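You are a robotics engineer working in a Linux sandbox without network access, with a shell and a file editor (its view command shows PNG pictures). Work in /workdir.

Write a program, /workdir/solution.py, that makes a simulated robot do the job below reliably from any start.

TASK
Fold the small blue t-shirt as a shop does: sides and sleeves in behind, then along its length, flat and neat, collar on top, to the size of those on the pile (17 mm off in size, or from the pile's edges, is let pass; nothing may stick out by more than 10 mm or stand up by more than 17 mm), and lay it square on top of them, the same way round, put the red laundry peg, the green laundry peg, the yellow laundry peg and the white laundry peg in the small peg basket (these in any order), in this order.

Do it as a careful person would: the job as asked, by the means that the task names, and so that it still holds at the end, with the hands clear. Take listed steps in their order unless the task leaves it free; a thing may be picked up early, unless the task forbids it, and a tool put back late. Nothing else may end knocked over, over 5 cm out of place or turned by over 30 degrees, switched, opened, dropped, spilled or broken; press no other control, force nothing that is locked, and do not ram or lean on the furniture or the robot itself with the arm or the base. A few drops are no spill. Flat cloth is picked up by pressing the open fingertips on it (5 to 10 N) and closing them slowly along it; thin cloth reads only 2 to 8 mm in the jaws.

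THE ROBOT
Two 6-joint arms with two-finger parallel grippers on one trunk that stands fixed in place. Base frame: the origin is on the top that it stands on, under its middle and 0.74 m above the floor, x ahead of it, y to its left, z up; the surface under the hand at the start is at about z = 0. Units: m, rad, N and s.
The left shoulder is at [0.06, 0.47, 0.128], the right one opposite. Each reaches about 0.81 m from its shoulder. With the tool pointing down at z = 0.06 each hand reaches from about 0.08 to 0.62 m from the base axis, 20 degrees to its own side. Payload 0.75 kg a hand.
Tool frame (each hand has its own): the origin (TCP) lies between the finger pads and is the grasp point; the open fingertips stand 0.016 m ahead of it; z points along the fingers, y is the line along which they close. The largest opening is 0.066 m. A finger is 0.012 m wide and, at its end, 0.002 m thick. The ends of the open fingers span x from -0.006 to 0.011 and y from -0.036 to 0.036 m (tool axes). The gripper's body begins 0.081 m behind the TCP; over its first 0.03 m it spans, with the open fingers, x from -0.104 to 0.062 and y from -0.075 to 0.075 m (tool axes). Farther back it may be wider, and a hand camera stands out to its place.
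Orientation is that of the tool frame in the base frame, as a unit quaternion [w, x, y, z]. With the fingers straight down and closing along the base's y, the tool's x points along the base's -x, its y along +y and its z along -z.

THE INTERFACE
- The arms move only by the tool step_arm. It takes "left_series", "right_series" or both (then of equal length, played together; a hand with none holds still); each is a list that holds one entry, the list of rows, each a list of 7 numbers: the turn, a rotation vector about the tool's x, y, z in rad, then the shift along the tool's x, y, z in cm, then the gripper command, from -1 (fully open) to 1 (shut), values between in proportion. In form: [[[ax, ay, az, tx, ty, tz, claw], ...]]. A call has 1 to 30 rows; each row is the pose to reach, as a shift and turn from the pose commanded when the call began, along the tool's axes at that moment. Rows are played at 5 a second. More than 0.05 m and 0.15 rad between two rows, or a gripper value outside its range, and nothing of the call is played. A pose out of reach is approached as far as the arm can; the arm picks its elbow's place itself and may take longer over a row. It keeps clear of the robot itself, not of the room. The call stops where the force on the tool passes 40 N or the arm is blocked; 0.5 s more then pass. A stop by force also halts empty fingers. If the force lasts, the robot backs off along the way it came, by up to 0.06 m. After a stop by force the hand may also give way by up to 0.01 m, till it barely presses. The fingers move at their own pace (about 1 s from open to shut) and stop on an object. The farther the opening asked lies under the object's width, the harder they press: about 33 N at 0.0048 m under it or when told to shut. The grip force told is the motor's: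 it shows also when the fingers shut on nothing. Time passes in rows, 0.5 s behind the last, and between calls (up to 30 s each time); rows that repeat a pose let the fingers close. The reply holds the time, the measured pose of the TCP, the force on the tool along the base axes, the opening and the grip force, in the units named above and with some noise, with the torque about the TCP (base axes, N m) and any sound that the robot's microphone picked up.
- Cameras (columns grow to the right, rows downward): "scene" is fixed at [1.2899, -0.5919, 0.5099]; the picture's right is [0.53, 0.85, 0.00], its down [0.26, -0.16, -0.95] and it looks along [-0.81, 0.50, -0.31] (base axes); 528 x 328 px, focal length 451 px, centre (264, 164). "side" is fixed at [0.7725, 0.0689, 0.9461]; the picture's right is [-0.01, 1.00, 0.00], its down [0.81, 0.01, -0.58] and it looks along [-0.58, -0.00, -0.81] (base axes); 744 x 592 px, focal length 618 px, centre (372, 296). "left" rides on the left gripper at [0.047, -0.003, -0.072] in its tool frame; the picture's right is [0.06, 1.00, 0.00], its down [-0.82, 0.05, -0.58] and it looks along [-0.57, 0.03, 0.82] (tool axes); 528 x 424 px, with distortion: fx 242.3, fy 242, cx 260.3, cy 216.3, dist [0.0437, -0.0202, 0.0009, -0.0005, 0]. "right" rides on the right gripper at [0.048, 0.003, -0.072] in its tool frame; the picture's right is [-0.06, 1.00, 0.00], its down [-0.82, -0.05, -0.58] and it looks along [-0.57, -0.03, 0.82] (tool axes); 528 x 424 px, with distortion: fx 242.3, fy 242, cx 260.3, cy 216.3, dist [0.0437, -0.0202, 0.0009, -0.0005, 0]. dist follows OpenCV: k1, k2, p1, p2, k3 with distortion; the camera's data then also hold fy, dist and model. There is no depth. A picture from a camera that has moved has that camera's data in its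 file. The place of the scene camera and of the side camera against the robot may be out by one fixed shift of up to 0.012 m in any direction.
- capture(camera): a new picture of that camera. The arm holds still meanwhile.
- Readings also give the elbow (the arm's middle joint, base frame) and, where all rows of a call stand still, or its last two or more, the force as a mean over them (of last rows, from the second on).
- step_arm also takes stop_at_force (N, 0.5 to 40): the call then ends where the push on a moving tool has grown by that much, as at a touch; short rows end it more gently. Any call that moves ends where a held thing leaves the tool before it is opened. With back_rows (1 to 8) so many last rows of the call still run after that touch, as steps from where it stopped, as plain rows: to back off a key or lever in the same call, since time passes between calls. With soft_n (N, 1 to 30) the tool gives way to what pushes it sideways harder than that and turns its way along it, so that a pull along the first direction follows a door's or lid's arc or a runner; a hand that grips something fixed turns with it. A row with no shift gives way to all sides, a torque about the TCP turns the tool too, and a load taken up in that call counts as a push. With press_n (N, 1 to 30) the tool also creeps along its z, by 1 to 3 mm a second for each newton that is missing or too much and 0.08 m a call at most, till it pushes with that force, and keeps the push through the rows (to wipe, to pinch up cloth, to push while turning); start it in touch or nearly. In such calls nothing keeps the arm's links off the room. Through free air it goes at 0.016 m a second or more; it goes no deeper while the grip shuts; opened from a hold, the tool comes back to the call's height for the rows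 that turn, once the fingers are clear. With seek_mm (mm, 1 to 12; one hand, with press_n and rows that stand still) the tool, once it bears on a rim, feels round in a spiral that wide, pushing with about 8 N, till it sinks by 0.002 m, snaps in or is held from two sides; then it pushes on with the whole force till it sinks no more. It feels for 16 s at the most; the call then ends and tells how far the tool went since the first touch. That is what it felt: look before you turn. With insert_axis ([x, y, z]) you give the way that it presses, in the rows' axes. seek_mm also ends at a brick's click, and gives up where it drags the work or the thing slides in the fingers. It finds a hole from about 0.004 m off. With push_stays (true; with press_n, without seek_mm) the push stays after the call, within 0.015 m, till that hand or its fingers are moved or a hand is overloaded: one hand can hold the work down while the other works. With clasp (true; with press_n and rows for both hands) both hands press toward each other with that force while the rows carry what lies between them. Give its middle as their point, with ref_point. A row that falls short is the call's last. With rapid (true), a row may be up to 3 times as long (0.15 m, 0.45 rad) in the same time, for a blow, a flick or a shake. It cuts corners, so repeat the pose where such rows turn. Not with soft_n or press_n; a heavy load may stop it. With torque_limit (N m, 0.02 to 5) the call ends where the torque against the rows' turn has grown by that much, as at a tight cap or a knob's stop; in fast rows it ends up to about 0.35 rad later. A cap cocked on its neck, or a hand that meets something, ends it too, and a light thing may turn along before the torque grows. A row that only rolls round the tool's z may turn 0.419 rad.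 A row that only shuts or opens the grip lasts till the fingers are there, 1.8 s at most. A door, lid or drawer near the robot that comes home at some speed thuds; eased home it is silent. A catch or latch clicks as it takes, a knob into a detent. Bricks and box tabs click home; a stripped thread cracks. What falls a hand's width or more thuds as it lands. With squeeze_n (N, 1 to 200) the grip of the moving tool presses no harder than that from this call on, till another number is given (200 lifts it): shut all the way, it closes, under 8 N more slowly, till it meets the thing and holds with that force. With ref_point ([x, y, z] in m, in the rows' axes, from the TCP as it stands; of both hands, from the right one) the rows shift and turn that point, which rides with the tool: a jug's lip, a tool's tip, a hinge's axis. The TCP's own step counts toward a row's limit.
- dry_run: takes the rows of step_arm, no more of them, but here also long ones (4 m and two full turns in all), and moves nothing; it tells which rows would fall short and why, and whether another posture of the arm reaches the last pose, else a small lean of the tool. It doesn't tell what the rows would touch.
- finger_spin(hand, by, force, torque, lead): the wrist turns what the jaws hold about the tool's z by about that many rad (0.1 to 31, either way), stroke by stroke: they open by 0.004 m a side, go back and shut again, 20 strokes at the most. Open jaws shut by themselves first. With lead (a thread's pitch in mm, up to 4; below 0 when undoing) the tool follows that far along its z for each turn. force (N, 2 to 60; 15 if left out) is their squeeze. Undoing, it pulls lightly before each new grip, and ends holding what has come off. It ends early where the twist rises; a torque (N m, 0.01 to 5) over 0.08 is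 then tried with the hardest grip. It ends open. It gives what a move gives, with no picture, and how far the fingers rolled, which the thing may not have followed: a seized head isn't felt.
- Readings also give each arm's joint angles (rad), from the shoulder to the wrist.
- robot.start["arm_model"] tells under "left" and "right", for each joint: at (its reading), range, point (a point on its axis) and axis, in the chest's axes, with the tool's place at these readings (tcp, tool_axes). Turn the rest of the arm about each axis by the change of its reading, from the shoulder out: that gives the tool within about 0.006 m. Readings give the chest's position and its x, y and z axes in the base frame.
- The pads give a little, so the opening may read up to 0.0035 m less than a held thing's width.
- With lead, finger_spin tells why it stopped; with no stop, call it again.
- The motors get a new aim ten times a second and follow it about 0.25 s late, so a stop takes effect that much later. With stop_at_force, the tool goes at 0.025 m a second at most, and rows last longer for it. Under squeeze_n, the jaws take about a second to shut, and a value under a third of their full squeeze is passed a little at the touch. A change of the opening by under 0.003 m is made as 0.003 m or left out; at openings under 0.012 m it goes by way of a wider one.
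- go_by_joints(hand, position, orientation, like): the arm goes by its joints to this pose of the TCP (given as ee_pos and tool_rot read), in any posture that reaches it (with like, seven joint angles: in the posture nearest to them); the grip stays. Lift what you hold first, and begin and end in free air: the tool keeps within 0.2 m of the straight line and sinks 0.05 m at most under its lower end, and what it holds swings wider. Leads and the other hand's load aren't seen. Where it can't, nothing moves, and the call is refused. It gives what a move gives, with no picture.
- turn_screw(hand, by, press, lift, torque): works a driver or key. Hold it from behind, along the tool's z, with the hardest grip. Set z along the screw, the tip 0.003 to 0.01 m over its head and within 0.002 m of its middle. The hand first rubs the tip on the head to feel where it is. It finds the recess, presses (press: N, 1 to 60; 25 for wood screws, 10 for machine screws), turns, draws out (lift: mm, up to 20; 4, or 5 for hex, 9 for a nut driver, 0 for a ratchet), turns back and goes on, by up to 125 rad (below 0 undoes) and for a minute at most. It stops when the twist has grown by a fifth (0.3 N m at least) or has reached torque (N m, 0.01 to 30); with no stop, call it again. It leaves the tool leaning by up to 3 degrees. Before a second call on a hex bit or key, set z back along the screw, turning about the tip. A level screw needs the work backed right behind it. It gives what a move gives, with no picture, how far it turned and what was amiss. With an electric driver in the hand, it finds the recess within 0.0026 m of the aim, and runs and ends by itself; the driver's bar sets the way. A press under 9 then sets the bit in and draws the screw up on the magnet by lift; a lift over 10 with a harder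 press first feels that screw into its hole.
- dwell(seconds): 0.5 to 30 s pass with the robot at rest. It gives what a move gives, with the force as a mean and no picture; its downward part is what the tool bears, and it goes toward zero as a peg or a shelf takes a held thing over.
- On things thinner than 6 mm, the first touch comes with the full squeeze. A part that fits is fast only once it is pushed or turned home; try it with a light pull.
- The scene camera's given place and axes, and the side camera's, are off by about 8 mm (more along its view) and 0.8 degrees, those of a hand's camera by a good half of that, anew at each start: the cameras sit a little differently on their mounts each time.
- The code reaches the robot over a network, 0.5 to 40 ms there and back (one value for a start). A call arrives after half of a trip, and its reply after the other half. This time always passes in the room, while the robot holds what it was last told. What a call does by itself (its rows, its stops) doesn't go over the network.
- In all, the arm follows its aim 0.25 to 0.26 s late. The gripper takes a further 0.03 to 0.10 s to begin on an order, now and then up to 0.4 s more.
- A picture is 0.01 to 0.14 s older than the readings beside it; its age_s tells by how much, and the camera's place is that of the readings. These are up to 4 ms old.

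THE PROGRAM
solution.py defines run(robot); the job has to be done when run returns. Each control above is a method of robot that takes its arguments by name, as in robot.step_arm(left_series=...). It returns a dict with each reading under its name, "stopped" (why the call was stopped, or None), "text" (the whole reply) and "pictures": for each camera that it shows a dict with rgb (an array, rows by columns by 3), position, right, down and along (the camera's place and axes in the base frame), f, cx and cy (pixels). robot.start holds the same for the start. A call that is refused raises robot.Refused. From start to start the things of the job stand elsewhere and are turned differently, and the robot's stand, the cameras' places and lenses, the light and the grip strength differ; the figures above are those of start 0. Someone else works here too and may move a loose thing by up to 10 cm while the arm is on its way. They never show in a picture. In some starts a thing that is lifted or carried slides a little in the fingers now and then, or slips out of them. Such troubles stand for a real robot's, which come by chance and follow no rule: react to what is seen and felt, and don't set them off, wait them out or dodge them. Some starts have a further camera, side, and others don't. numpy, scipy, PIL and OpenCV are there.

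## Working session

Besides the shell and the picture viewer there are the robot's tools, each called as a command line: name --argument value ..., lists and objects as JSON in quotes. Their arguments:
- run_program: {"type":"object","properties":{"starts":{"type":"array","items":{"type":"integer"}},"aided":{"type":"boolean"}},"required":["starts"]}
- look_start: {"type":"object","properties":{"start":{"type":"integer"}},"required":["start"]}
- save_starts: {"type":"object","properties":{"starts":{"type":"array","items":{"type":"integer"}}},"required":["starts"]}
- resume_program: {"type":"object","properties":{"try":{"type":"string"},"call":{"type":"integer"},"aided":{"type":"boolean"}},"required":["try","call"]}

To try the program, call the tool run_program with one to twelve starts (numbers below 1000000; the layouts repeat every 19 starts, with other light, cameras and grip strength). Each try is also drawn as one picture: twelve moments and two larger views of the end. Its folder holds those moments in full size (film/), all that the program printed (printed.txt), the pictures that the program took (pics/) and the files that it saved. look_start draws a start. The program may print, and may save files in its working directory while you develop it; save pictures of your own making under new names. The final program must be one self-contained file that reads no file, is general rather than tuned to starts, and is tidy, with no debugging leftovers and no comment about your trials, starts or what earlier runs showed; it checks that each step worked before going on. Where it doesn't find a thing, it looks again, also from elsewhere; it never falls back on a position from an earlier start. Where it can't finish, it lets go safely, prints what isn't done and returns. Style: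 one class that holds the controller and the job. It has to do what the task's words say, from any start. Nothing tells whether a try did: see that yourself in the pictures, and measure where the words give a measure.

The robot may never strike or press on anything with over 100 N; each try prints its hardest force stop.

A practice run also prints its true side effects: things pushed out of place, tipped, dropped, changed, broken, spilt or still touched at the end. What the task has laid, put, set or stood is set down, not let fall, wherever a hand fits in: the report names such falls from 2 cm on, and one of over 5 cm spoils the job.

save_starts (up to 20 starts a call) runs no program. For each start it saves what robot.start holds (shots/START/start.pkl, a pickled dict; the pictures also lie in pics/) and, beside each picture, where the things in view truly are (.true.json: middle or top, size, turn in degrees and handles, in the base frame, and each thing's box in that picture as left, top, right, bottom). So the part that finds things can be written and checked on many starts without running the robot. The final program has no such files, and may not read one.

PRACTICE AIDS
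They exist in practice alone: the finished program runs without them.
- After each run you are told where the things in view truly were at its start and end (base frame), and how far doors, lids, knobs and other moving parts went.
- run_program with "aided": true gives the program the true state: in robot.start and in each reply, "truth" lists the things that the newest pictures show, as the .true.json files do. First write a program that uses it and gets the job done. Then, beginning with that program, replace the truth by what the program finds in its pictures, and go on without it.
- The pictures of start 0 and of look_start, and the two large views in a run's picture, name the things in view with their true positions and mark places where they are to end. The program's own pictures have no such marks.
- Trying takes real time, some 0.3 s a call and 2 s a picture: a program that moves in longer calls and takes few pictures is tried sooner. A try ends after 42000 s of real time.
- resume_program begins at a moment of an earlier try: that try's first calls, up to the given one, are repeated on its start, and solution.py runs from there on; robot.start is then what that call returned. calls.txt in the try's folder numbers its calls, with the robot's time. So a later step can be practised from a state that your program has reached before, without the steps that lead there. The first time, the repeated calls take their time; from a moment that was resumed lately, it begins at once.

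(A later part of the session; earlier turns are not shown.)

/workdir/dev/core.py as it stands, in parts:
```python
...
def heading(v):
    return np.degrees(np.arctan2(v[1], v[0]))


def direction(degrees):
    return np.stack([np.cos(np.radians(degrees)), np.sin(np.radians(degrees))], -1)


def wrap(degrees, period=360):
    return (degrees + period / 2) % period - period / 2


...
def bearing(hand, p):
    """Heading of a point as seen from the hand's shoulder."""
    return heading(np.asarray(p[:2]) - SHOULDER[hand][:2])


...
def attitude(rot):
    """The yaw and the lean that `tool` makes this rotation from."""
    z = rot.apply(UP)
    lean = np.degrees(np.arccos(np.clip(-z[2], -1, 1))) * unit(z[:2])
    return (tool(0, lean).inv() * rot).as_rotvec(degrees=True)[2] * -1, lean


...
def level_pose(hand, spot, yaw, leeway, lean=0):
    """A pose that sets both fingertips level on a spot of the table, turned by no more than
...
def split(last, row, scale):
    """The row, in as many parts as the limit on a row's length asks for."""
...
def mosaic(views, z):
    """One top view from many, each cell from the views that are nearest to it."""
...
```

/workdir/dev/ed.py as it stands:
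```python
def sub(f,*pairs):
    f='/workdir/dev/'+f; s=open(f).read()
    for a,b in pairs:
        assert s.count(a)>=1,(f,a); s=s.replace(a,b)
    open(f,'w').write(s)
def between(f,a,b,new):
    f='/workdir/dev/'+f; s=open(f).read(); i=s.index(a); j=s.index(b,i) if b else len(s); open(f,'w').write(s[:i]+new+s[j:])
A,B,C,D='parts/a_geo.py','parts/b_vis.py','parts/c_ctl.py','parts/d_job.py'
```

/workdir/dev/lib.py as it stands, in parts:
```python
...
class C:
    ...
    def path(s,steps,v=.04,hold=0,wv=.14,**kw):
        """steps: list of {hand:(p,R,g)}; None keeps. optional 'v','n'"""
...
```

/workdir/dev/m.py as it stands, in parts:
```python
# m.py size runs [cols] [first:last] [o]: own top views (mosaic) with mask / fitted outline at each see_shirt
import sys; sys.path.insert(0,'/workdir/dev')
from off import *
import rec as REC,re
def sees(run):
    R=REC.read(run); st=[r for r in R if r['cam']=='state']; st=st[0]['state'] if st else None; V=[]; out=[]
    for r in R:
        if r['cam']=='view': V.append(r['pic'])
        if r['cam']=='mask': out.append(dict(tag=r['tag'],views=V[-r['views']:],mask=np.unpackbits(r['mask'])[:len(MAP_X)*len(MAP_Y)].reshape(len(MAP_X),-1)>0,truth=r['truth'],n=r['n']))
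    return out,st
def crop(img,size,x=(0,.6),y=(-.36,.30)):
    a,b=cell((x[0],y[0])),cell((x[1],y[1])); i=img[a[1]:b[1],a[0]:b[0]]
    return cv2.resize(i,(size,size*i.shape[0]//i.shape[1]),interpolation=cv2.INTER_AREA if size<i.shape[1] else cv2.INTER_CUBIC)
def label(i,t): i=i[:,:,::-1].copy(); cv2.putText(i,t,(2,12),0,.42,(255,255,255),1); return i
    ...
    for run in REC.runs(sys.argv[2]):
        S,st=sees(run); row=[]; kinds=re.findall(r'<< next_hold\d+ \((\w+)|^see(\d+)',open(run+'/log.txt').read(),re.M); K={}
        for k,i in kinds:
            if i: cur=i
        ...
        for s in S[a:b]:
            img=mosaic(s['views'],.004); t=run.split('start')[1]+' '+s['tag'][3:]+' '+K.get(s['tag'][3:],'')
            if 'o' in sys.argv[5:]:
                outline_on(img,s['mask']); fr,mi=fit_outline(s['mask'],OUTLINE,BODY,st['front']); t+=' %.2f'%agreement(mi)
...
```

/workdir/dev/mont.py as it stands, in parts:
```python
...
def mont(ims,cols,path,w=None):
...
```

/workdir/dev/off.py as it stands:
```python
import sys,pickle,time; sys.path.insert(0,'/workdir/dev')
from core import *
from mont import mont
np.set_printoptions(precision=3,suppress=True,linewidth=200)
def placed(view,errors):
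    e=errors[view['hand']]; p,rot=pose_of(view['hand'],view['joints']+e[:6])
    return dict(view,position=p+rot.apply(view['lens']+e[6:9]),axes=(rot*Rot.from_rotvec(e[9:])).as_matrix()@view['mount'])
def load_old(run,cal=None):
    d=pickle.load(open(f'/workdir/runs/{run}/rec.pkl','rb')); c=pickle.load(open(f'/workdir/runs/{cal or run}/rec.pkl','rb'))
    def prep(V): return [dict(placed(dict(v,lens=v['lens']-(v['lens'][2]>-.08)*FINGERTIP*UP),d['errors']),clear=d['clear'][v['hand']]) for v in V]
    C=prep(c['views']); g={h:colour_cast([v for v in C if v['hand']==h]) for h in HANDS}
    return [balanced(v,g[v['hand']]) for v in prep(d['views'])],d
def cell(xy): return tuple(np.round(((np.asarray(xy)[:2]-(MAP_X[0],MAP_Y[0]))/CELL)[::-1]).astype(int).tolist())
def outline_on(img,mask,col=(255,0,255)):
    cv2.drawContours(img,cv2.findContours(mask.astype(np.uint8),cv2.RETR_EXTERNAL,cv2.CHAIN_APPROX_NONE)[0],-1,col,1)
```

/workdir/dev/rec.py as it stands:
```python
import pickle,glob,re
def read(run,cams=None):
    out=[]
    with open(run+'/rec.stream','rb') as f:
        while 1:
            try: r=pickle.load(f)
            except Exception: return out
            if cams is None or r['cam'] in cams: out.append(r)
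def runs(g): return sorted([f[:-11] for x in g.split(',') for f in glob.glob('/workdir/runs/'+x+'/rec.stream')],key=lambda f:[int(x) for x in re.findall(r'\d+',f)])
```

run_program --starts '[50,51,52,53,54,55,56,57,58,59,60,61]' --aided true

```text
start 50: the program ran to its end; ended at 571 s after 375 calls; force stops 0; side effects: none; picture: runs/023_start50/film.png
truly, at the start (base frame, m): small blue t-shirt middle [0.258, 0.165, 0.033], its own corners (two of the hem, then the upper outer ends) [[0.25, 0.099, 0.002], [0.27, 0.126, 0.001], [0.244, 0.238, 0.001], [0.28, 0.084, 0.001]], the middle of its top edge [0.22, 0.123, 0.031], 20% lying open; red laundry peg middle [0.393, -0.415, 0.008], turned -17.0 degrees; small peg basket top [0.218, -0.185, 0.006], turned -98.0 degrees; green laundry peg middle [0.439, -0.294, 0.008], turned 53.0 degrees; yellow laundry peg middle [0.476, -0.22, 0.008], turned -164.0 degrees; white laundry peg middle [0.459, -0.026, 0.008], turned 100.0 degrees; small peg basket middle [0.218, -0.185, 0.027], turned 82.0 degrees
truly, at the end (base frame, m): small blue t-shirt middle [0.289, -0.004, 0.007], its own corners (two of the hem, then the upper outer ends) [[0.072, -0.015, 0.008], [0.064, 0.039, 0.015], [0.392, -0.061, 0.014], [0.413, 0.028, 0.008]], the middle of its top edge [0.485, 0.004, 0.003], 50% lying open; red laundry peg middle [0.393, -0.415, 0.008], turned -17.0 degrees; green laundry peg middle [0.24, -0.472, 0.008], turned -89.0 degrees; yellow laundry peg middle [0.276, -0.474, 0.008], turned 90.0 degrees; white laundry peg middle [0.312, -0.471, 0.008], turned -91.0 degrees
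make_roo tip ends !pinch:the fingers are empty ends tip ends hem hem side !pinch:the fingers are empty fold tip ends hem fold fold_sec turn_str !pinch:the fingers are empty turn_str !pinch:the fingers are empty turn_str !pinch:the fingers are empty turn_str !pinch:the fingers are empty t=570.7 real=3237

start 51: the program ran to its end; ended at 662 s after 375 calls; force stops 0; side effects: none; picture: runs/023_start51/film.png
truly, at the start (base frame, m): small blue t-shirt middle [0.231, 0.169, 0.033], its own corners (two of the hem, then the upper outer ends) [[0.243, 0.104, 0.002], [0.254, 0.135, 0.001], [0.195, 0.235, 0.001], [0.276, 0.099, 0.001]], the middle of its top edge [0.207, 0.118, 0.031], 21% lying open; red laundry peg middle [0.454, -0.224, 0.008], turned -32.0 degrees; green laundry peg middle [0.37, -0.282, 0.008], turned -54.0 degrees; yellow laundry peg middle [0.351, -0.118, 0.008], turned 71.0 degrees; white laundry peg middle [0.388, -0.017, 0.008], turned -139.0 degrees; small peg basket middle [0.183, -0.258, 0.027], turned 57.0 degrees
truly, at the end (base frame, m): small blue t-shirt middle [0.268, 0.029, 0.003], its own corners (two of the hem, then the upper outer ends) [[0.067, -0.146, 0.01], [0.354, -0.22, 0.005], [0.538, 0.084, 0.001], [0.053, 0.18, 0.007]], the middle of its top edge [0.311, 0.223, 0.002], 99% lying open; red laundry peg middle [0.267, -0.475, 0.008], turned -93.0 degrees; green laundry peg middle [0.233, -0.475, 0.008], turned -90.0 degrees; yellow laundry peg middle [0.301, -0.473, 0.008], turned -89.0 degrees; white laundry peg middle [0.334, -0.474, 0.008], turned 91.0 degrees; small peg basket middle [-0.087, -0.223, 0.027], turned 66.0 degrees
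make_roo tip ends side side !pinch:the fingers are empty hem fold tip ends hem hem fold tip ends tip ends side side tip ends side !spread_shirt:the shirt does not come flat t=661.9 real=3600

start 52: the program ran to its end; ended at 652 s after 385 calls; force stops 0; side effects: none; picture: runs/023_start52/film.png
truly, at the start (base frame, m): small blue t-shirt middle [0.272, 0.182, 0.033], its own corners (two of the hem, then the upper outer ends) [[0.285, 0.117, 0.002], [0.296, 0.148, 0.001], [0.235, 0.247, 0.001], [0.318, 0.113, 0.001]], the middle of its top edge [0.25, 0.13, 0.03], 21% lying open; red laundry peg middle [0.386, -0.334, 0.008], turned 48.0 degrees; small peg basket top [0.177, -0.234, 0.006], turned -63.0 degrees; green laundry peg middle [0.469, -0.187, 0.008], turned 11.0 degrees; yellow laundry peg middle [0.352, -0.23, 0.008], turned 52.0 degrees; white laundry peg middle [0.401, -0.119, 0.008], turned -167.0 degrees; small peg basket middle [0.177, -0.234, 0.027], turned 117.0 degrees
truly, at the end (base frame, m): small blue t-shirt middle [0.273, -0.074, 0.013], its own corners (two of the hem, then the upper outer ends) [[0.37, -0.297, 0.013], [0.223, -0.142, 0.002], [0.139, 0.085, 0.003], [0.26, -0.096, 0.001]], the middle of its top edge [0.258, 0.055, 0.012], 44% lying open; red laundry peg middle [0.234, -0.477, 0.008], turned -91.0 degrees; small peg basket top [-0.08, -0.204, 0.006], turned -70.0 degrees; green laundry peg middle [0.306, -0.479, 0.008], turned -90.0 degrees; yellow laundry peg middle [0.27, -0.479, 0.008], turned -91.0 degrees; white laundry peg middle [0.341, -0.477, 0.008], turned 90.0 degrees; folded yellow t-shirt middle [0.317, 0.581, 0.031], turned 83.0 degrees; folded cream t-shirt middle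 [0.307, 0.585, 0.01], turned 80.0 degrees
make_roo tip ends !pinch:the fingers are empty ends tip ends hem !pinch:the fingers are empty hem hem tip ends tip ends side hem fold tip ends side side tip !spread_shirt:the shirt does not come flat t=651.7 real=3490

start 53: the program ran to its end; ended at 603 s after 368 calls; force stops 0; side effects: none; picture: runs/023_start53/film.png
truly, at the start (base frame, m): small blue t-shirt middle [0.255, 0.1, 0.033], its own corners (two of the hem, then the upper outer ends) [[0.256, 0.034, 0.002], [0.272, 0.063, 0.001], [0.232, 0.171, 0.001], [0.287, 0.024, 0.001]], the middle of its top edge [0.223, 0.054, 0.031], 21% lying open; red laundry peg middle [0.206, -0.41, 0.008], turned 52.0 degrees; small peg basket top [0.111, -0.248, 0.006], turned -82.0 degrees; green laundry peg middle [0.352, -0.405, 0.008], turned 150.0 degrees; yellow laundry peg middle [0.332, -0.185, 0.008], turned 141.0 degrees; white laundry peg middle [0.344, -0.305, 0.008], turned 79.0 degrees; folded yellow t-shirt middle [0.297, 0.403, 0.031], turned 86.0 degrees; folded cream t-shirt middle [0.287, 0.404, 0.01], turned 83.0 degrees; small peg basket middle [0.111, -0.248, 0.027], turned 98.0 degrees
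truly, at the end (base frame, m): small blue t-shirt middle [0.218, 0.009, 0.006], its own corners (two of the hem, then the upper outer ends) [[0.341, -0.205, 0.005], [0.141, -0.215, 0.02], [0.252, 0.119, 0.008], [0.399, 0.136, 0.009]], the middle of its top edge [0.151, 0.189, 0.002], 68% lying open; red laundry peg middle [0.206, -0.41, 0.008], turned 52.0 degrees; small peg basket top [-0.072, -0.222, 0.006], turned -68.0 degrees; green laundry peg middle [0.352, -0.405, 0.008], turned 150.0 degrees; yellow laundry peg middle [0.28, -0.472, 0.008], turned 90.0 degrees; white laundry peg middle [0.244, -0.474, 0.008], turned -90.0 degrees; small peg basket middle [-0.072, -0.222, 0.027], turned 112.0 degrees; folded cream t-shirt middle [0.287, 0.404, 0.01], turned 83.0 degrees; folded yellow t-shirt middle [0.297, 0.403, 0.031], turned 86.0 degrees
make_roo tip ends hem fold hem hem tip tip ends !pinch:the fingers are empty ends tip ends tip ends tip ends side hem hem fold !spread_shirt:the shirt does not come flat t=602.7 real=3593

start 54: the program ran to its end; ended at 668 s after 383 calls; force stops 0; side effects: none; picture: runs/023_start54/film.png
truly, at the start (base frame, m): small blue t-shirt middle [0.203, 0.155, 0.033], its own corners (two of the hem, then the upper outer ends) [[0.183, 0.091, 0.002], [0.207, 0.114, 0.001], [0.202, 0.229, 0.001], [0.21, 0.072, 0.001]], the middle of its top edge [0.158, 0.12, 0.03], 20% lying open; red laundry peg middle [0.314, -0.333, 0.008], turned 53.0 degrees; small peg basket top [0.191, -0.117, 0.006], turned -52.0 degrees; green laundry peg middle [0.404, -0.247, 0.008], turned -86.0 degrees; yellow laundry peg middle [0.474, -0.208, 0.008], turned 111.0 degrees; white laundry peg middle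 [0.39, -0.015, 0.008], turned -35.0 degrees; small peg basket middle [0.191, -0.117, 0.027], turned 128.0 degrees; folded yellow t-shirt middle [0.307, 0.403, 0.031], turned 75.0 degrees; folded cream t-shirt middle [0.297, 0.403, 0.01], turned 72.0 degrees
truly, at the end (base frame, m): small blue t-shirt middle [0.162, -0.032, 0.015], its own corners (two of the hem, then the upper outer ends) [[0.137, 0.148, 0.01], [0.159, 0.168, 0.004], [0.291, -0.056, 0.003], [0.246, -0.166, 0.007]], the middle of its top edge [0.118, -0.198, 0.004], 35% lying open; red laundry peg middle [0.246, -0.469, 0.008], turned -89.0 degrees; green laundry peg middle [0.282, -0.471, 0.008], turned 93.0 degrees; yellow laundry peg middle [0.317, -0.469, 0.008], turned -91.0 degrees; white laundry peg middle [0.354, -0.471, 0.008], turned -90.0 degrees; small peg basket middle [-0.071, -0.223, 0.027], turned 138.0 degrees; folded cream t-shirt middle [0.297, 0.403, 0.01], turned 72.0 degrees; folded yellow t-shirt middle [0.307, 0.403, 0.031], turned 75.0 degrees
make_roo tip ends hem fold tip ends hem hem tip tip ends tip !hang_out:the fingers are empty tip ends tip ends tip ends tip ends !spread_shirt:the shirt does not come flat t=668.3 real=3643

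start 55: the program ran to its end; ended at 394 s after 269 calls; force stops 0; side effects: none; picture: runs/023_start55/film.png
truly, at the start (base frame, m): small blue t-shirt middle [0.274, 0.116, 0.033], its own corners (two of the hem, then the upper outer ends) [[0.281, 0.05, 0.002], [0.295, 0.08, 0.001], [0.244, 0.184, 0.001], [0.314, 0.042, 0.001]], the middle of its top edge [0.247, 0.066, 0.03], 21% lying open; red laundry peg middle [0.403, -0.404, 0.008], turned -75.0 degrees; small peg basket top [0.182, -0.211, 0.006], turned -104.0 degrees; green laundry peg middle [0.405, -0.317, 0.008], turned -138.0 degrees; yellow laundry peg middle [0.437, -0.183, 0.008], turned -147.0 degrees; white laundry peg middle [0.232, -0.041, 0.008], turned -24.0 degrees; small peg basket middle [0.182, -0.211, 0.027], turned 76.0 degrees
truly, at the end (base frame, m): small blue t-shirt middle [0.296, 0.002, 0.007], its own corners (two of the hem, then the upper outer ends) [[0.069, -0.03, 0.007], [0.074, 0.036, 0.009], [0.394, -0.057, 0.008], [0.41, 0.053, 0.018]], the middle of its top edge [0.494, 0.007, 0.002], 53% lying open; red laundry peg middle [0.23, -0.476, 0.008], turned -91.0 degrees; small peg basket top [-0.082, -0.201, 0.006], turned -108.0 degrees; green laundry peg middle [0.265, -0.471, 0.008], turned 90.0 degrees; yellow laundry peg middle [0.299, -0.475, 0.008], turned 90.0 degrees; white laundry peg middle [0.335, -0.476, 0.008], turned 89.0 degrees
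make_roo tip ends side hem fold fold_sec turn_str !pinch:the fingers are empty turn_str !pinch:the fingers are empty turn_str !pinch:the fingers are empty turn_str !pinch:the fingers are empty t=394.2 real=2094

start 56: the program ran to its end; ended at 639 s after 377 calls; force stops 0; side effects: none; picture: runs/023_start56/film.png
truly, at the start (base frame, m): small blue t-shirt middle [0.306, 0.066, 0.033], its own corners (two of the hem, then the upper outer ends) [[0.323, 0.002, 0.002], [0.332, 0.034, 0.001], [0.265, 0.129, 0.001], [0.356, 0.0, 0.001]], the middle of its top edge [0.287, 0.013, 0.03], 21% lying open; red laundry peg middle [0.353, -0.501, 0.008], turned 73.0 degrees; small peg basket top [0.147, -0.229, 0.006], turned -125.0 degrees; green laundry peg middle [0.381, -0.283, 0.008], turned 172.0 degrees; yellow laundry peg middle [0.461, -0.333, 0.008], turned -110.0 degrees; white laundry peg middle [0.381, -0.109, 0.008], turned -6.0 degrees; folded yellow t-shirt middle [0.264, 0.312, 0.031], turned 79.0 degrees; folded cream t-shirt middle [0.254, 0.314, 0.01], turned 76.0 degrees; small peg basket middle [0.147, -0.229, 0.027], turned 55.0 degrees
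truly, at the end (base frame, m): small blue t-shirt middle [0.166, -0.005, 0.015], its own corners (two of the hem, then the upper outer ends) [[0.175, -0.18, 0.002], [0.184, -0.145, 0.014], [0.289, 0.076, 0.001], [0.212, 0.045, 0.06]], the middle of its top edge [0.136, 0.161, 0.025], 37% lying open; red laundry peg middle [0.353, -0.501, 0.008], turned 73.0 degrees; small peg basket top [-0.077, -0.219, 0.006], turned -116.0 degrees; green laundry peg middle [0.269, -0.477, 0.008], turned 89.0 degrees; yellow laundry peg middle [0.235, -0.475, 0.008], turned 88.0 degrees; white laundry peg middle [0.305, -0.476, 0.008], turned -90.0 degrees; small peg basket middle [-0.077, -0.219, 0.027], turned 64.0 degrees; folded cream t-shirt middle [0.254, 0.314, 0.01], turned 76.0 degrees; folded yellow t-shirt middle [0.264, 0.312, 0.031], turned 79.0 degrees
make_roo tip ends hem fold hem side tip ends side hem fold hem hem tip ends tip !pinch:the fingers are empty tip ends tip ends !spread_shirt:the shirt does not come flat t=638.9 real=3629

start 57: the program ran to its end; ended at 573 s after 377 calls; force stops 0; side effects: none; picture: runs/023_start57/film.png
truly, at the start (base frame, m): small blue t-shirt middle [0.311, 0.153, 0.033], its own corners (two of the hem, then the upper outer ends) [[0.331, 0.09, 0.002], [0.338, 0.123, 0.001], [0.267, 0.213, 0.001], [0.365, 0.09, 0.001]], the middle of its top edge [0.294, 0.099, 0.03], 21% lying open; red laundry peg middle [0.371, -0.389, 0.008], turned 164.0 degrees; small peg basket top [0.159, -0.218, 0.006], turned -94.0 degrees; green laundry peg middle [0.336, -0.3, 0.008], turned -18.0 degrees; yellow laundry peg middle [0.319, -0.204, 0.008], turned -151.0 degrees; white laundry peg middle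 [0.436, -0.054, 0.008], turned 111.0 degrees; folded yellow t-shirt middle [0.314, 0.522, 0.031], turned 93.0 degrees; folded cream t-shirt middle [0.303, 0.516, 0.01], turned 91.0 degrees; small peg basket middle [0.159, -0.218, 0.027], turned 86.0 degrees
truly, at the end (base frame, m): small blue t-shirt middle [0.331, 0.521, 0.058], its own corners (two of the hem, then the upper outer ends) [[0.264, 0.473, 0.049], [0.278, 0.534, 0.063], [0.289, 0.472, 0.069], [0.328, 0.475, 0.051]], the middle of its top edge [0.271, 0.493, 0.043], 25% lying open; red laundry peg middle [0.371, -0.389, 0.008], turned 164.0 degrees; small peg basket top [-0.08, -0.193, 0.006], turned -107.0 degrees; green laundry peg middle [0.243, -0.474, 0.008], turned -90.0 degrees; yellow laundry peg middle [0.279, -0.474, 0.008], turned 92.0 degrees; white laundry peg middle [0.312, -0.473, 0.008], turned -90.0 degrees; folded yellow t-shirt middle [0.314, 0.523, 0.031], turned 93.0 degrees; folded cream t-shirt middle [0.303, 0.516, 0.01], turned 91.0 degrees
make_roo tip ends tip ends hem !pinch:the fingers are empty hem hem tip ends side hem fold fold_sec turn_str fold_len lift_ont t=572.7 real=3391

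start 58: the program ran to its end; ended at 661 s after 377 calls; force stops 0; side effects: none; picture: runs/023_start58/film.png
truly, at the start (base frame, m): small blue t-shirt middle [0.305, 0.146, 0.033], its own corners (two of the hem, then the upper outer ends) [[0.278, 0.086, 0.002], [0.305, 0.105, 0.001], [0.313, 0.22, 0.001], [0.302, 0.063, 0.001]], the middle of its top edge [0.257, 0.117, 0.03], 20% lying open; red laundry peg middle [0.445, -0.387, 0.008], turned -99.0 degrees; small peg basket top [0.25, -0.341, 0.006], turned -93.0 degrees; green laundry peg middle [0.278, -0.211, 0.008], turned -173.0 degrees; yellow laundry peg middle [0.457, -0.208, 0.008], turned 3.0 degrees; white laundry peg middle [0.322, -0.077, 0.008], turned -86.0 degrees; folded yellow t-shirt middle [0.317, 0.43, 0.031], turned 91.0 degrees; small peg basket middle [0.25, -0.341, 0.027], turned 87.0 degrees; folded cream t-shirt middle [0.307, 0.426, 0.01], turned 89.0 degrees
truly, at the end (base frame, m): small blue t-shirt middle [0.254, -0.117, 0.018], its own corners (two of the hem, then the upper outer ends) [[0.406, -0.283, 0.005], [0.326, -0.084, 0.015], [0.151, -0.046, 0.002], [0.313, -0.066, 0.011]], the middle of its top edge [0.234, -0.001, 0.002], 37% lying open; red laundry peg middle [0.235, -0.474, 0.008], turned 89.0 degrees; small peg basket top [-0.087, -0.2, 0.006], turned -103.0 degrees; green laundry peg middle [0.272, -0.477, 0.008], turned 90.0 degrees; yellow laundry peg middle [0.305, -0.475, 0.008], turned -90.0 degrees; white laundry peg middle [0.342, -0.475, 0.008], turned 89.0 degrees; folded yellow t-shirt middle [0.317, 0.43, 0.031], turned 91.0 degrees; folded cream t-shirt middle [0.307, 0.426, 0.01], turned 89.0 degrees
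make_roo tip ends tip ends hem hem tip ends tip ends tip ends hem hem tip ends hem tip ends tip !spread_shirt:the shirt does not come flat t=661.0 real=3517

start 59: the program ran to its end; ended at 665 s after 383 calls; force stops 0; side effects: none; picture: runs/023_start59/film.png
truly, at the start (base frame, m): small blue t-shirt middle [0.247, 0.202, 0.033], its own corners (two of the hem, then the upper outer ends) [[0.261, 0.137, 0.002], [0.271, 0.169, 0.001], [0.209, 0.266, 0.001], [0.294, 0.133, 0.001]], the middle of its top edge [0.225, 0.15, 0.03], 21% lying open; red laundry peg middle [0.335, -0.279, 0.008], turned -86.0 degrees; small peg basket top [0.127, -0.208, 0.006], turned -119.0 degrees; green laundry peg middle [0.438, -0.296, 0.008], turned 90.0 degrees; yellow laundry peg middle [0.416, -0.207, 0.008], turned 164.0 degrees; white laundry peg middle [0.352, -0.095, 0.008], turned 177.0 degrees; folded yellow t-shirt middle [0.307, 0.543, 0.031], turned 60.0 degrees; folded cream t-shirt middle [0.298, 0.54, 0.01], turned 57.0 degrees; small peg basket middle [0.127, -0.208, 0.027], turned 61.0 degrees
truly, at the end (base frame, m): small blue t-shirt middle [0.295, -0.084, 0.016], its own corners (two of the hem, then the upper outer ends) [[0.26, -0.191, 0.002], [0.333, -0.27, 0.011], [0.251, 0.018, 0.031], [0.328, 0.057, 0.001]], the middle of its top edge [0.206, 0.043, 0.012], 38% lying open; red laundry peg middle [0.289, -0.47, 0.008], turned 87.0 degrees; small peg basket top [-0.062, -0.221, 0.006], turned -106.0 degrees; green laundry peg middle [0.253, -0.472, 0.008], turned -89.0 degrees; yellow laundry peg middle [0.323, -0.47, 0.008], turned 91.0 degrees; white laundry peg middle [0.357, -0.47, 0.008], turned 89.0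 degrees; folded yellow t-shirt middle [0.307, 0.543, 0.031], turned 60.0 degrees; folded cream t-shirt middle [0.298, 0.54, 0.01], turned 57.0 degrees
make_roo tip ends hem fold tip ends tip ends tip ends tip tip ends hem hem tip ends tip ends tip !spread_shirt:the shirt does not come flat t=664.7 real=3595

start 60: the program ran to its end; ended at 616 s after 393 calls; force stops 0; side effects: none; picture: runs/023_start60/film.png
truly, at the start (base frame, m): small blue t-shirt middle [0.346, 0.126, 0.033], its own corners (two of the hem, then the upper outer ends) [[0.372, 0.065, 0.002], [0.376, 0.098, 0.001], [0.297, 0.182, 0.001], [0.405, 0.067, 0.001]], the middle of its top edge [0.335, 0.071, 0.03], 21% lying open; red laundry peg middle [0.318, -0.419, 0.008], turned 63.0 degrees; small peg basket top [0.205, -0.214, 0.006], turned -111.0 degrees; green laundry peg middle [0.4, -0.315, 0.008], turned 82.0 degrees; yellow laundry peg middle [0.394, -0.218, 0.008], turned 173.0 degrees; white laundry peg middle [0.403, -0.15, 0.008], turned -53.0 degrees; folded yellow t-shirt middle [0.359, 0.476, 0.031], turned 100.0 degrees; folded cream t-shirt middle [0.348, 0.464, 0.01], turned 97.0 degrees; small peg basket middle [0.205, -0.214, 0.027], turned 69.0 degrees
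truly, at the end (base frame, m): small blue t-shirt middle [0.375, 0.478, 0.056], its own corners (two of the hem, then the upper outer ends) [[0.313, 0.425, 0.056], [0.312, 0.492, 0.054], [0.344, 0.438, 0.056], [0.397, 0.395, 0.049]], the middle of its top edge [0.274, 0.452, 0.047], 27% lying open; red laundry peg middle [0.318, -0.419, 0.008], turned 63.0 degrees; small peg basket top [-0.076, -0.221, 0.006], turned -107.0 degrees; green laundry peg middle [0.24, -0.482, 0.008], turned -91.0 degrees; yellow laundry peg middle [0.345, -0.485, 0.008], turned 88.0 degrees; white laundry peg middle [0.379, -0.477, 0.008], turned 90.0 degrees; folded yellow t-shirt middle [0.358, 0.477, 0.031], turned 100.0 degrees; folded cream t-shirt middle [0.348, 0.464, 0.01], turned 97.0 degrees
make_roo tip ends hem hem fold tip ends tip ends hem hem fold fold_sec turn_str fold_len lift_ont t=616.3 real=3594

start 61: the program ran to its end; ended at 636 s after 374 calls; force stops 0; side effects: none; picture: runs/023_start61/film.png
truly, at the start (base frame, m): small blue t-shirt middle [0.237, 0.077, 0.033], its own corners (two of the hem, then the upper outer ends) [[0.242, 0.011, 0.002], [0.257, 0.041, 0.001], [0.209, 0.146, 0.001], [0.274, 0.003, 0.001]], the middle of its top edge [0.208, 0.028, 0.03], 21% lying open; red laundry peg middle [0.413, -0.316, 0.008], turned -35.0 degrees; small peg basket top [0.163, -0.274, 0.006], turned -90.0 degrees; green laundry peg middle [0.445, -0.25, 0.008], turned -179.0 degrees; yellow laundry peg middle [0.312, -0.277, 0.008], turned 157.0 degrees; white laundry peg middle [0.407, -0.107, 0.008], turned 53.0 degrees; small peg basket middle [0.163, -0.274, 0.027], turned 90.0 degrees
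truly, at the end (base frame, m): small blue t-shirt middle [0.287, -0.144, 0.014], its own corners (two of the hem, then the upper outer ends) [[0.133, -0.034, 0.002], [0.167, -0.01, 0.002], [0.336, -0.128, 0.007], [0.247, -0.147, 0.015]], the middle of its top edge [0.341, -0.234, 0.012], 45% lying open; red laundry peg middle [0.246, -0.474, 0.008], turned -88.0 degrees; small peg basket top [-0.078, -0.214, 0.006], turned -86.0 degrees; green laundry peg middle [0.312, -0.475, 0.008], turned 93.0 degrees; yellow laundry peg middle [0.28, -0.471, 0.008], turned 88.0 degrees; white laundry peg middle [0.346, -0.469, 0.008], turned -91.0 degrees; folded yellow t-shirt middle [0.365, 0.508, 0.031], turned 101.0 degrees; folded cream t-shirt middle [0.354, 0.496, 0.01], turned 98.0 degrees
make_roo tip ends tip ends side hem fold tip ends !pinch:the fingers are empty ends tip ends tip ends tip ends tip ends tip !pinch:the fingers are empty tip !spread_shirt:the shirt does not come flat t=635.5 real=3538
```

```bash
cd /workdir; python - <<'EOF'
import sys; sys.path.insert(0,'/workdir/dev')
from ed import *
sub('m.py',("        S,st=sees(run); row=[]\n","        S,st=sees(run); row=[]; kinds=re.findall(r'<< next_hold\\d+ \\((\\w+)|^see(\\d+)',open(run+'/log.txt').read(),re.M); K={}\n        for k,i in kinds:\n            if i: cur=i\n            else: K[cur]=k\n"),
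("' '+s['tag'][3:]\n","' '+s['tag'][3:]+' '+K.get(s['tag'][3:],'')\n"),("import rec as REC","import rec as REC,re"))
EOF
python dev/m.py 135 '023_start*' 14 1:15
```

```text
(no output)
```

View /workdir/dev/a.png

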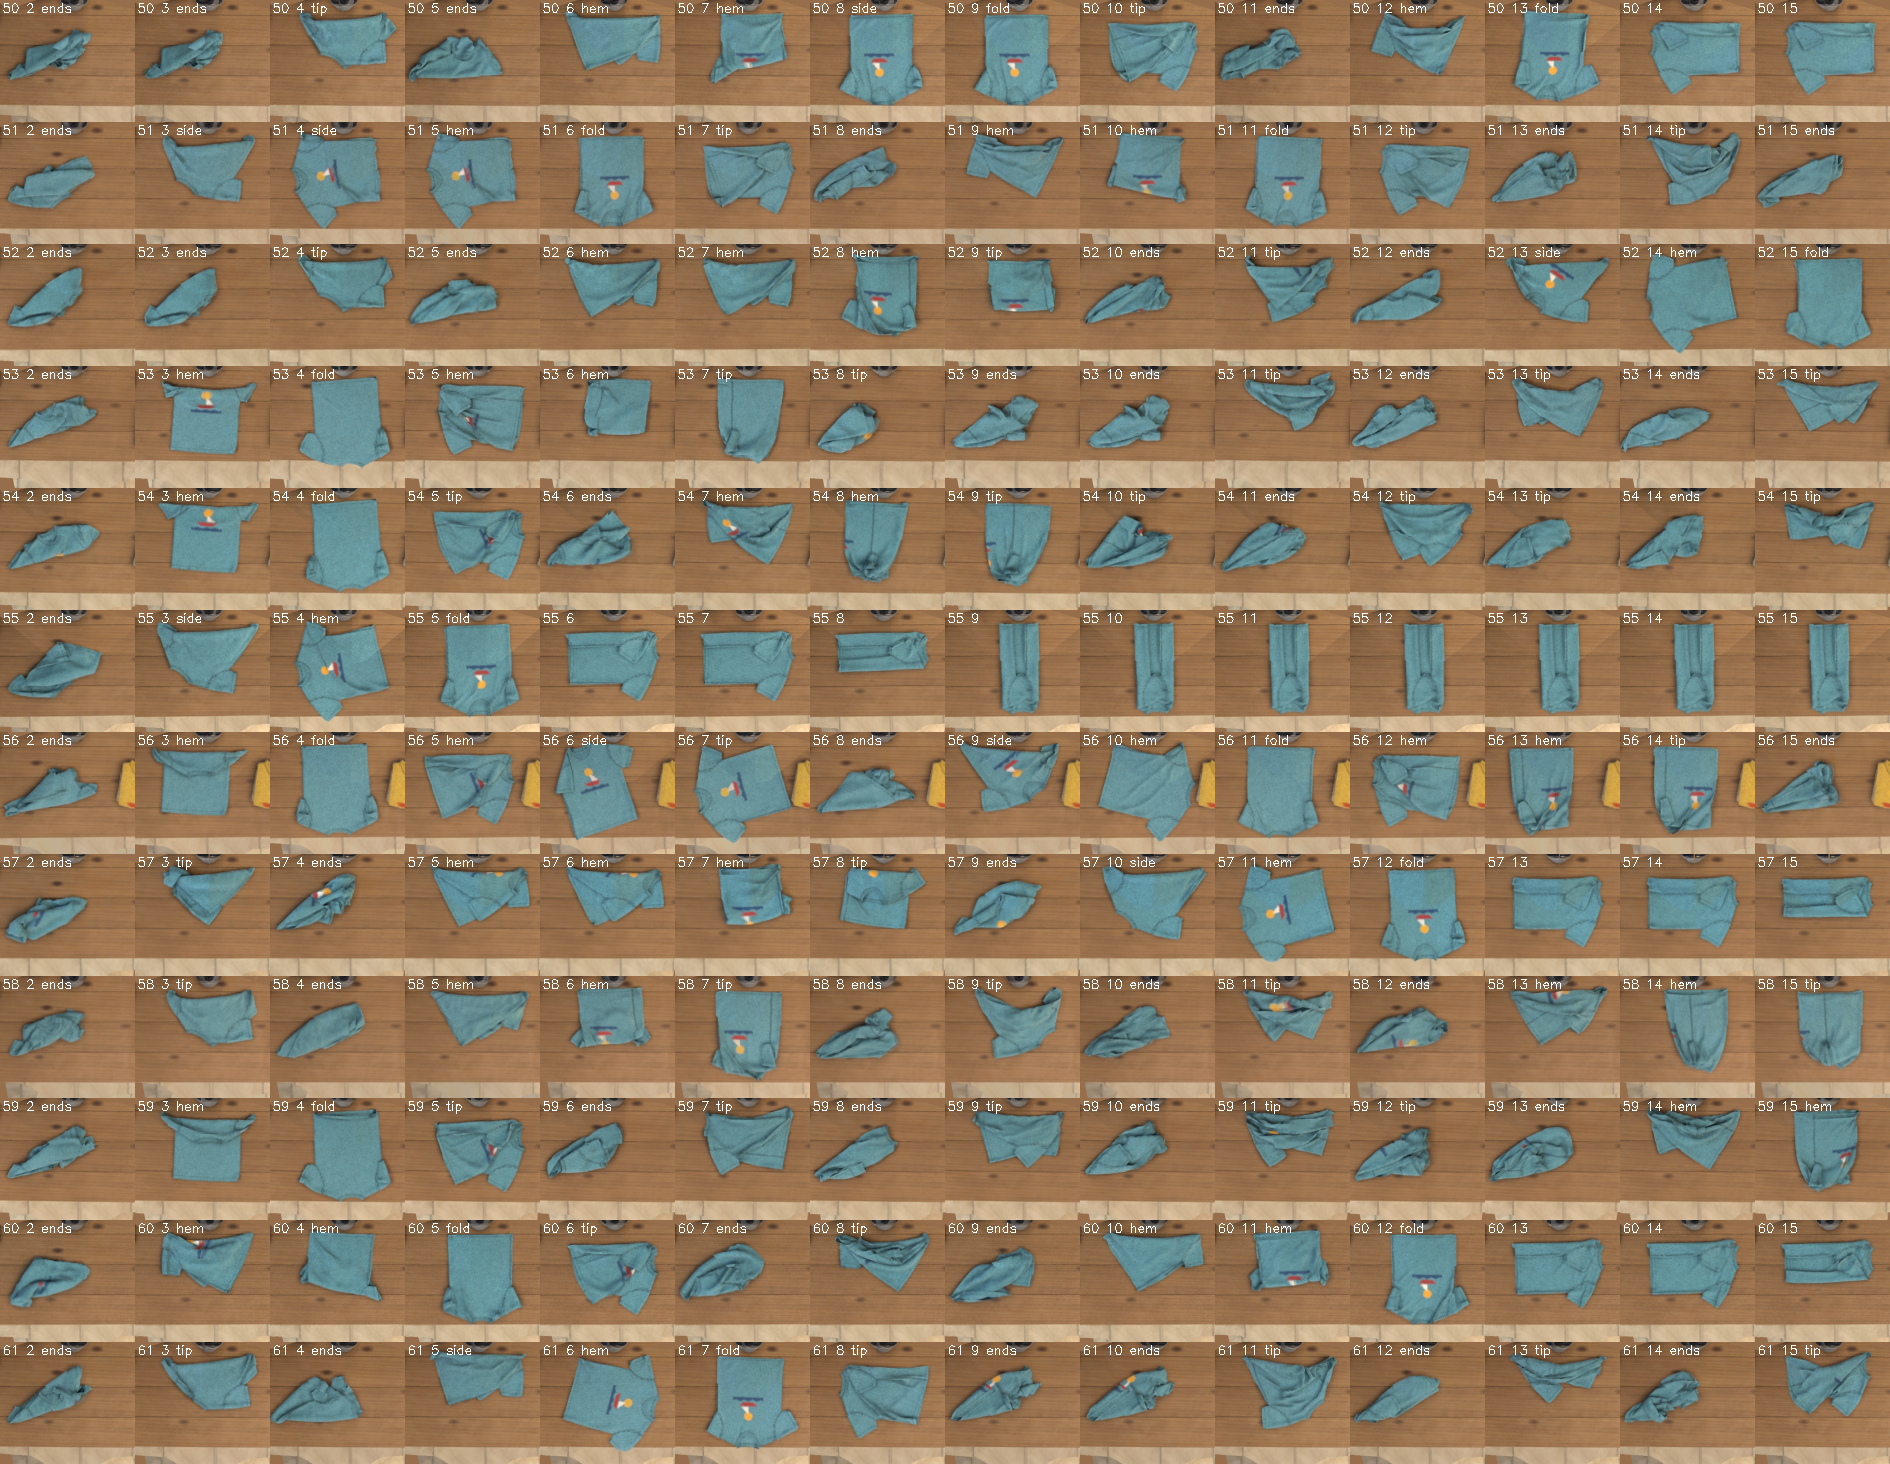

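```bash
cd /workdir; cat > dev/g.py <<'EOF'
import re,sys; sys.path.insert(0,'/workdir/dev')
import rec as REC
for run in REC.runs(sys.argv[1]):
    L=open(run+'/log.txt').read().split('\n'); see=0
    for i,l in enumerate(L):
        m=re.match(r'see(\d+)',l)
        if m: see=m.group(1)
        if l.startswith('>> pinch') and l.rstrip().endswith(sys.argv[2]+')'):
            j=i+1
            while L[j].startswith('#') and 'SNAP' not in L[j]: j+=1
            F=re.findall(r'\| (\w) \[(\S+)\] e\S+ F\[\S+,(\S+)\]',L[j-2]); W=re.findall(r' w(\S+)',L[j-1]); dt=float(L[j-1].split()[3])-float(L[j-2].split()[3])
            k=j
            while k<len(L)-1 and not('SNAP' in L[k] or L[k].startswith('see')): k+=1
            print(run[-11:],'see',see,'F',[f[2] for f in F],'x',[f[1].split(',')[0] for f in F],'w',W,'dt%.1f'%dt,re.findall(r'yaw(-?\d+)lean\[(.*?)\]',l),'end',re.findall(r' w(\S+)',L[k-2]))
EOF
python dev/g.py '022*,023*' 0.030 | sed "s/'//g;s/_start/-/"
```

```text
022-39 see 7 F [7.1, 15.7] x [473, 92] w [2.2, 2.2] dt7.4 [(-18, 44, -14), (0, -2, 0)] end [1.9, 2.2]
022-44 see 6 F [12.7, 17.8] x [418, 321] w [3.1, 2.2] dt2.8 [(-105, 1, 2), (75, -1, -2)] end [3.1, 2.0]
022-48 see 5 F [7.5, 17.4] x [476, 94] w [2.5, 3.9] dt6.9 [(-17, 48, -15), (1, -2, 0)] end [2.5, 3.9]
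022-49 see 11 F [6.4, 16.0] x [454, 72] w [3.6, 2.1] dt6.9 [(-15, 41, -11), (3, -2, 0)] end [3.1, 1.8]
023-50 see 9 F [6.6, 18.1] x [467, 89] w [3.2, 2.5] dt7.0 [(-27, 41, -21), (1, -2, 0)] end [2.9, 2.5]
023-50 see 13 F [12.1, 6.0] x [85, 462] w [3.2, 3.6] dt7.1 [(-4, -2, 0), (5, 42, 4)] end [2.9, 2.9]
023-51 see 6 F [7.5, 15.8] x [467, 89] w [4.1, 2.3] dt6.9 [(-18, 48, -15), (1, -2, 0)] end [3.9, 2.5]
023-51 see 11 F [15.8, 7.3] x [95, 476] w [1.2, 3.7] dt7.1 [(-2, -2, 0), (16, 44, 13)] end [1.2, 3.0]
023-52 see 15 F [7.9, 14.2] x [473, 91] w [4.0, 2.7] dt7.1 [(-17, 44, -14), (1, -2, 0)] end [3.5, 2.5]
023-53 see 4 F [15.7, 5.9] x [76, 455] w [2.2, 2.3] dt2.9 [(5, -2, 0), (32, 39, 24)] end [2.0, 2.0]
023-53 see 20 F [6.6, 13.6] x [469, 88] w [4.1, 4.0] dt6.9 [(-20, 43, -15), (-1, -2, 0)] end [4.0, 3.4]
023-54 see 4 F [6.8, 15.5] x [472, 90] w [4.1, 1.9] dt7.0 [(-4, 46, -4), (5, -2, 0)] end [3.3, 1.9]
023-55 see 5 F [6.7, 10.3] x [477, 97] w [2.9, 2.5] dt6.7 [(-15, 44, -12), (3, -2, 0)] end [2.7, 2.5]
023-56 see 4 F [6.6, 16.4] x [464, 85] w [3.5, 2.4] dt6.9 [(-24, 46, -21), (3, -2, 0)] end [2.8, 2.4]
023-56 see 11 F [15.5, 8.8] x [94, 472] w [2.4, 2.8] dt7.2 [(-2, -2, 0), (-2, 46, -1)] end [2.4, 2.4]
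023-57 see 12 F [7.4, 16.6] x [481, 101] w [3.3, 3.2] dt6.9 [(-15, 48, -13), (4, -2, 0)] end [2.9, 2.5]
023-59 see 4 F [9.2, 16.1] x [466, 86] w [3.5, 3.2] dt6.9 [(-6, 46, -5), (3, -2, 0)] end [3.2, 3.0]
023-60 see 5 F [6.5, 12.3] x [468, 88] w [4.2, 1.4] dt7.4 [(-18, 40, -13), (0, -2, 0)] end [1.9, 1.3]
023-60 see 12 F [8.2, 15.1] x [469, 90] w [4.6, 3.4] dt6.9 [(-18, 44, -14), (0, -2, 0)] end [2.6, 3.5]
023-61 see 7 F [11.0, 6.3] x [97, 477] w [2.8, 2.4] dt7.0 [(-1, -2, 0), (18, 48, 15)] end [2.4, 2.2]
```

```bash
cd /workdir; cat > dev/t.py <<'EOF'
from m import *
sel={50:[10],51:[7,12],53:[5],54:[5],56:[5],59:[5],60:[6],61:[8],55:[6]}
ims=[]
for k,v in sel.items():
    S,st=sees(f'/workdir/runs/023_start{k}')
    for i in v:
        s=S[i-1]; ims.append(label(crop(mosaic(s['views'],.004),330,(0.06,.52),(-.29,.26)),f'{k} {i}'))
mont(ims,5,'/workdir/dev/a.png')
EOF
cd dev; python t.py
```

```text
(no output)
```

View /workdir/dev/a.png

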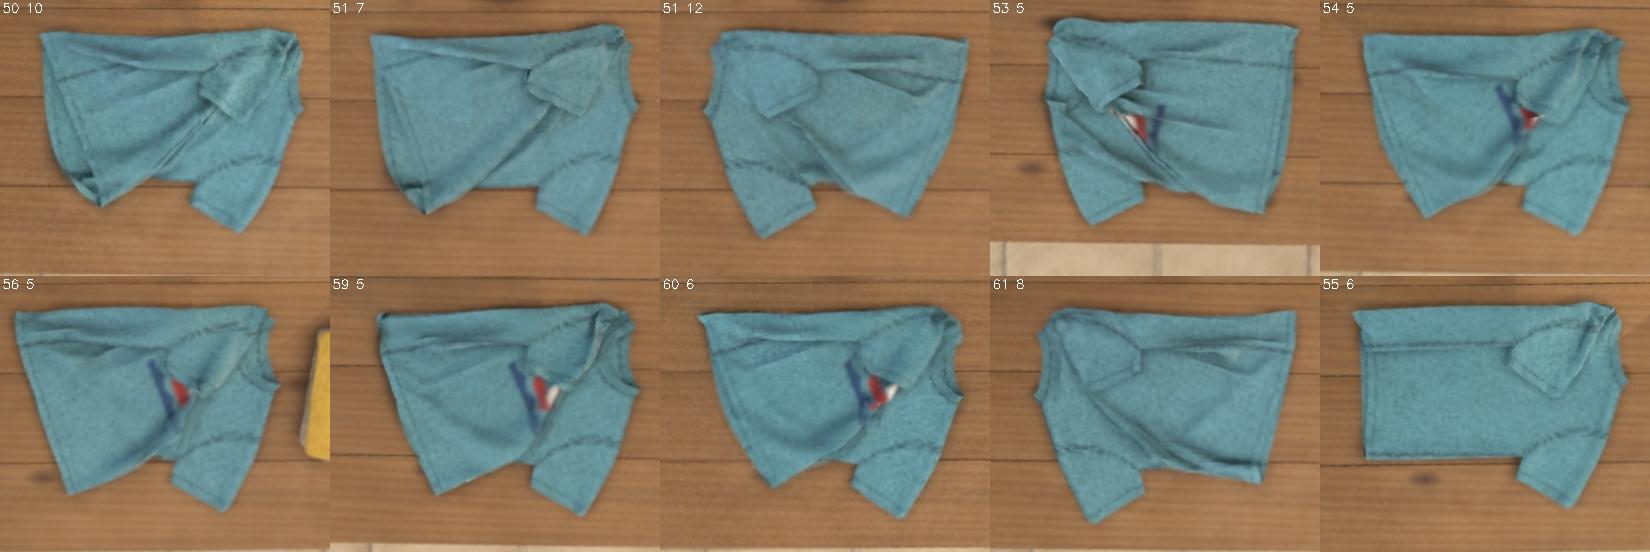

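```bash
cd /workdir; cat > dev/t.py <<'EOF'
from m import *
sel={'023_start50':[8,13],'023_start51':[6],'023_start52':[15],'023_start53':[4],'023_start54':[4],'023_start55':[5,9],'023_start56':[4,11],'023_start59':[4],'023_start60':[5]}
ims=[]
for k,v in sel.items():
    S,st=sees(f'/workdir/runs/{k}')
    for i in v:
        s=S[i-1]; img=mosaic(s['views'],.004)
        for c in s['truth']['small blue t-shirt']['own_corners']: cv2.circle(img,cell(c),2,(255,255,0),-1)
        ims.append(label(crop(img,300,(0.02,.54),(-.29,.25)),f'{k[-2:]} {i} front {st["front"]:.3f}'))
mont(ims,6,'/workdir/dev/a.png')
for hem in (.058,.075,.09):
  for yc in (0,-.05):
    for h in HANDS:
        sg=-SIDE[h]; s=f'hem {hem} yc {yc} {h}:'
        for name,ang in (('side',90),('diag',135),('hem',180)):
            side=direction(sg*ang); corner=np.array([hem,yc+sg*.155]); spot=corner-{'side':.024*side-(.014,0),'diag':.024*side,'hem':.022*side+(0,sg*.012)}[name]
            own=bearing(h,spot); yaw=own+wrap(heading(side)+90-own,180); r=[level_pose(h,spot+.017*side,y,15) for y in (yaw,yaw+180)]
            s+=f' {name} '+'/'.join('-' if p is None else '%d,%s'%(attitude(p[1])[0],np.round(attitude(p[1])[1]).astype(int).tolist()) for p in r)
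        print(s)
EOF
cd dev; python t.py
```

```text
hem 0.058 yc 0 left: side -/- diag -/- hem -105,[-5, -17]/-
hem 0.058 yc 0 right: side -/- diag -/- hem 105,[-5, 17]/-
hem 0.058 yc -0.05 left: side -/- diag -/- hem -100,[-5, -26]/-
hem 0.058 yc -0.05 right: side -4,[-6, 1]/175,[-6, 1] diag -/- hem -/-
hem 0.075 yc 0 left: side -/- diag -/- hem -89,[0, -14]/-
hem 0.075 yc 0 right: side -/- diag -/- hem 90,[0, 14]/-
hem 0.075 yc -0.05 left: side -/- diag -/- hem -89,[0, -26]/-
hem 0.075 yc -0.05 right: side 12,[2, 0]/-167,[2, 0] diag -/- hem 89,[0, 2]/-
hem 0.09 yc 0 left: side -/- diag -/- hem -89,[0, -14]/-
hem 0.09 yc 0 right: side -/- diag -/- hem 89,[0, 14]/-
hem 0.09 yc -0.05 left: side -/- diag -/- hem -89,[0, -26]/-
hem 0.09 yc -0.05 right: side 5,[6, 1]/-175,[6, 1] diag 45,[1, 1]/- hem 89,[0, 2]/-
```

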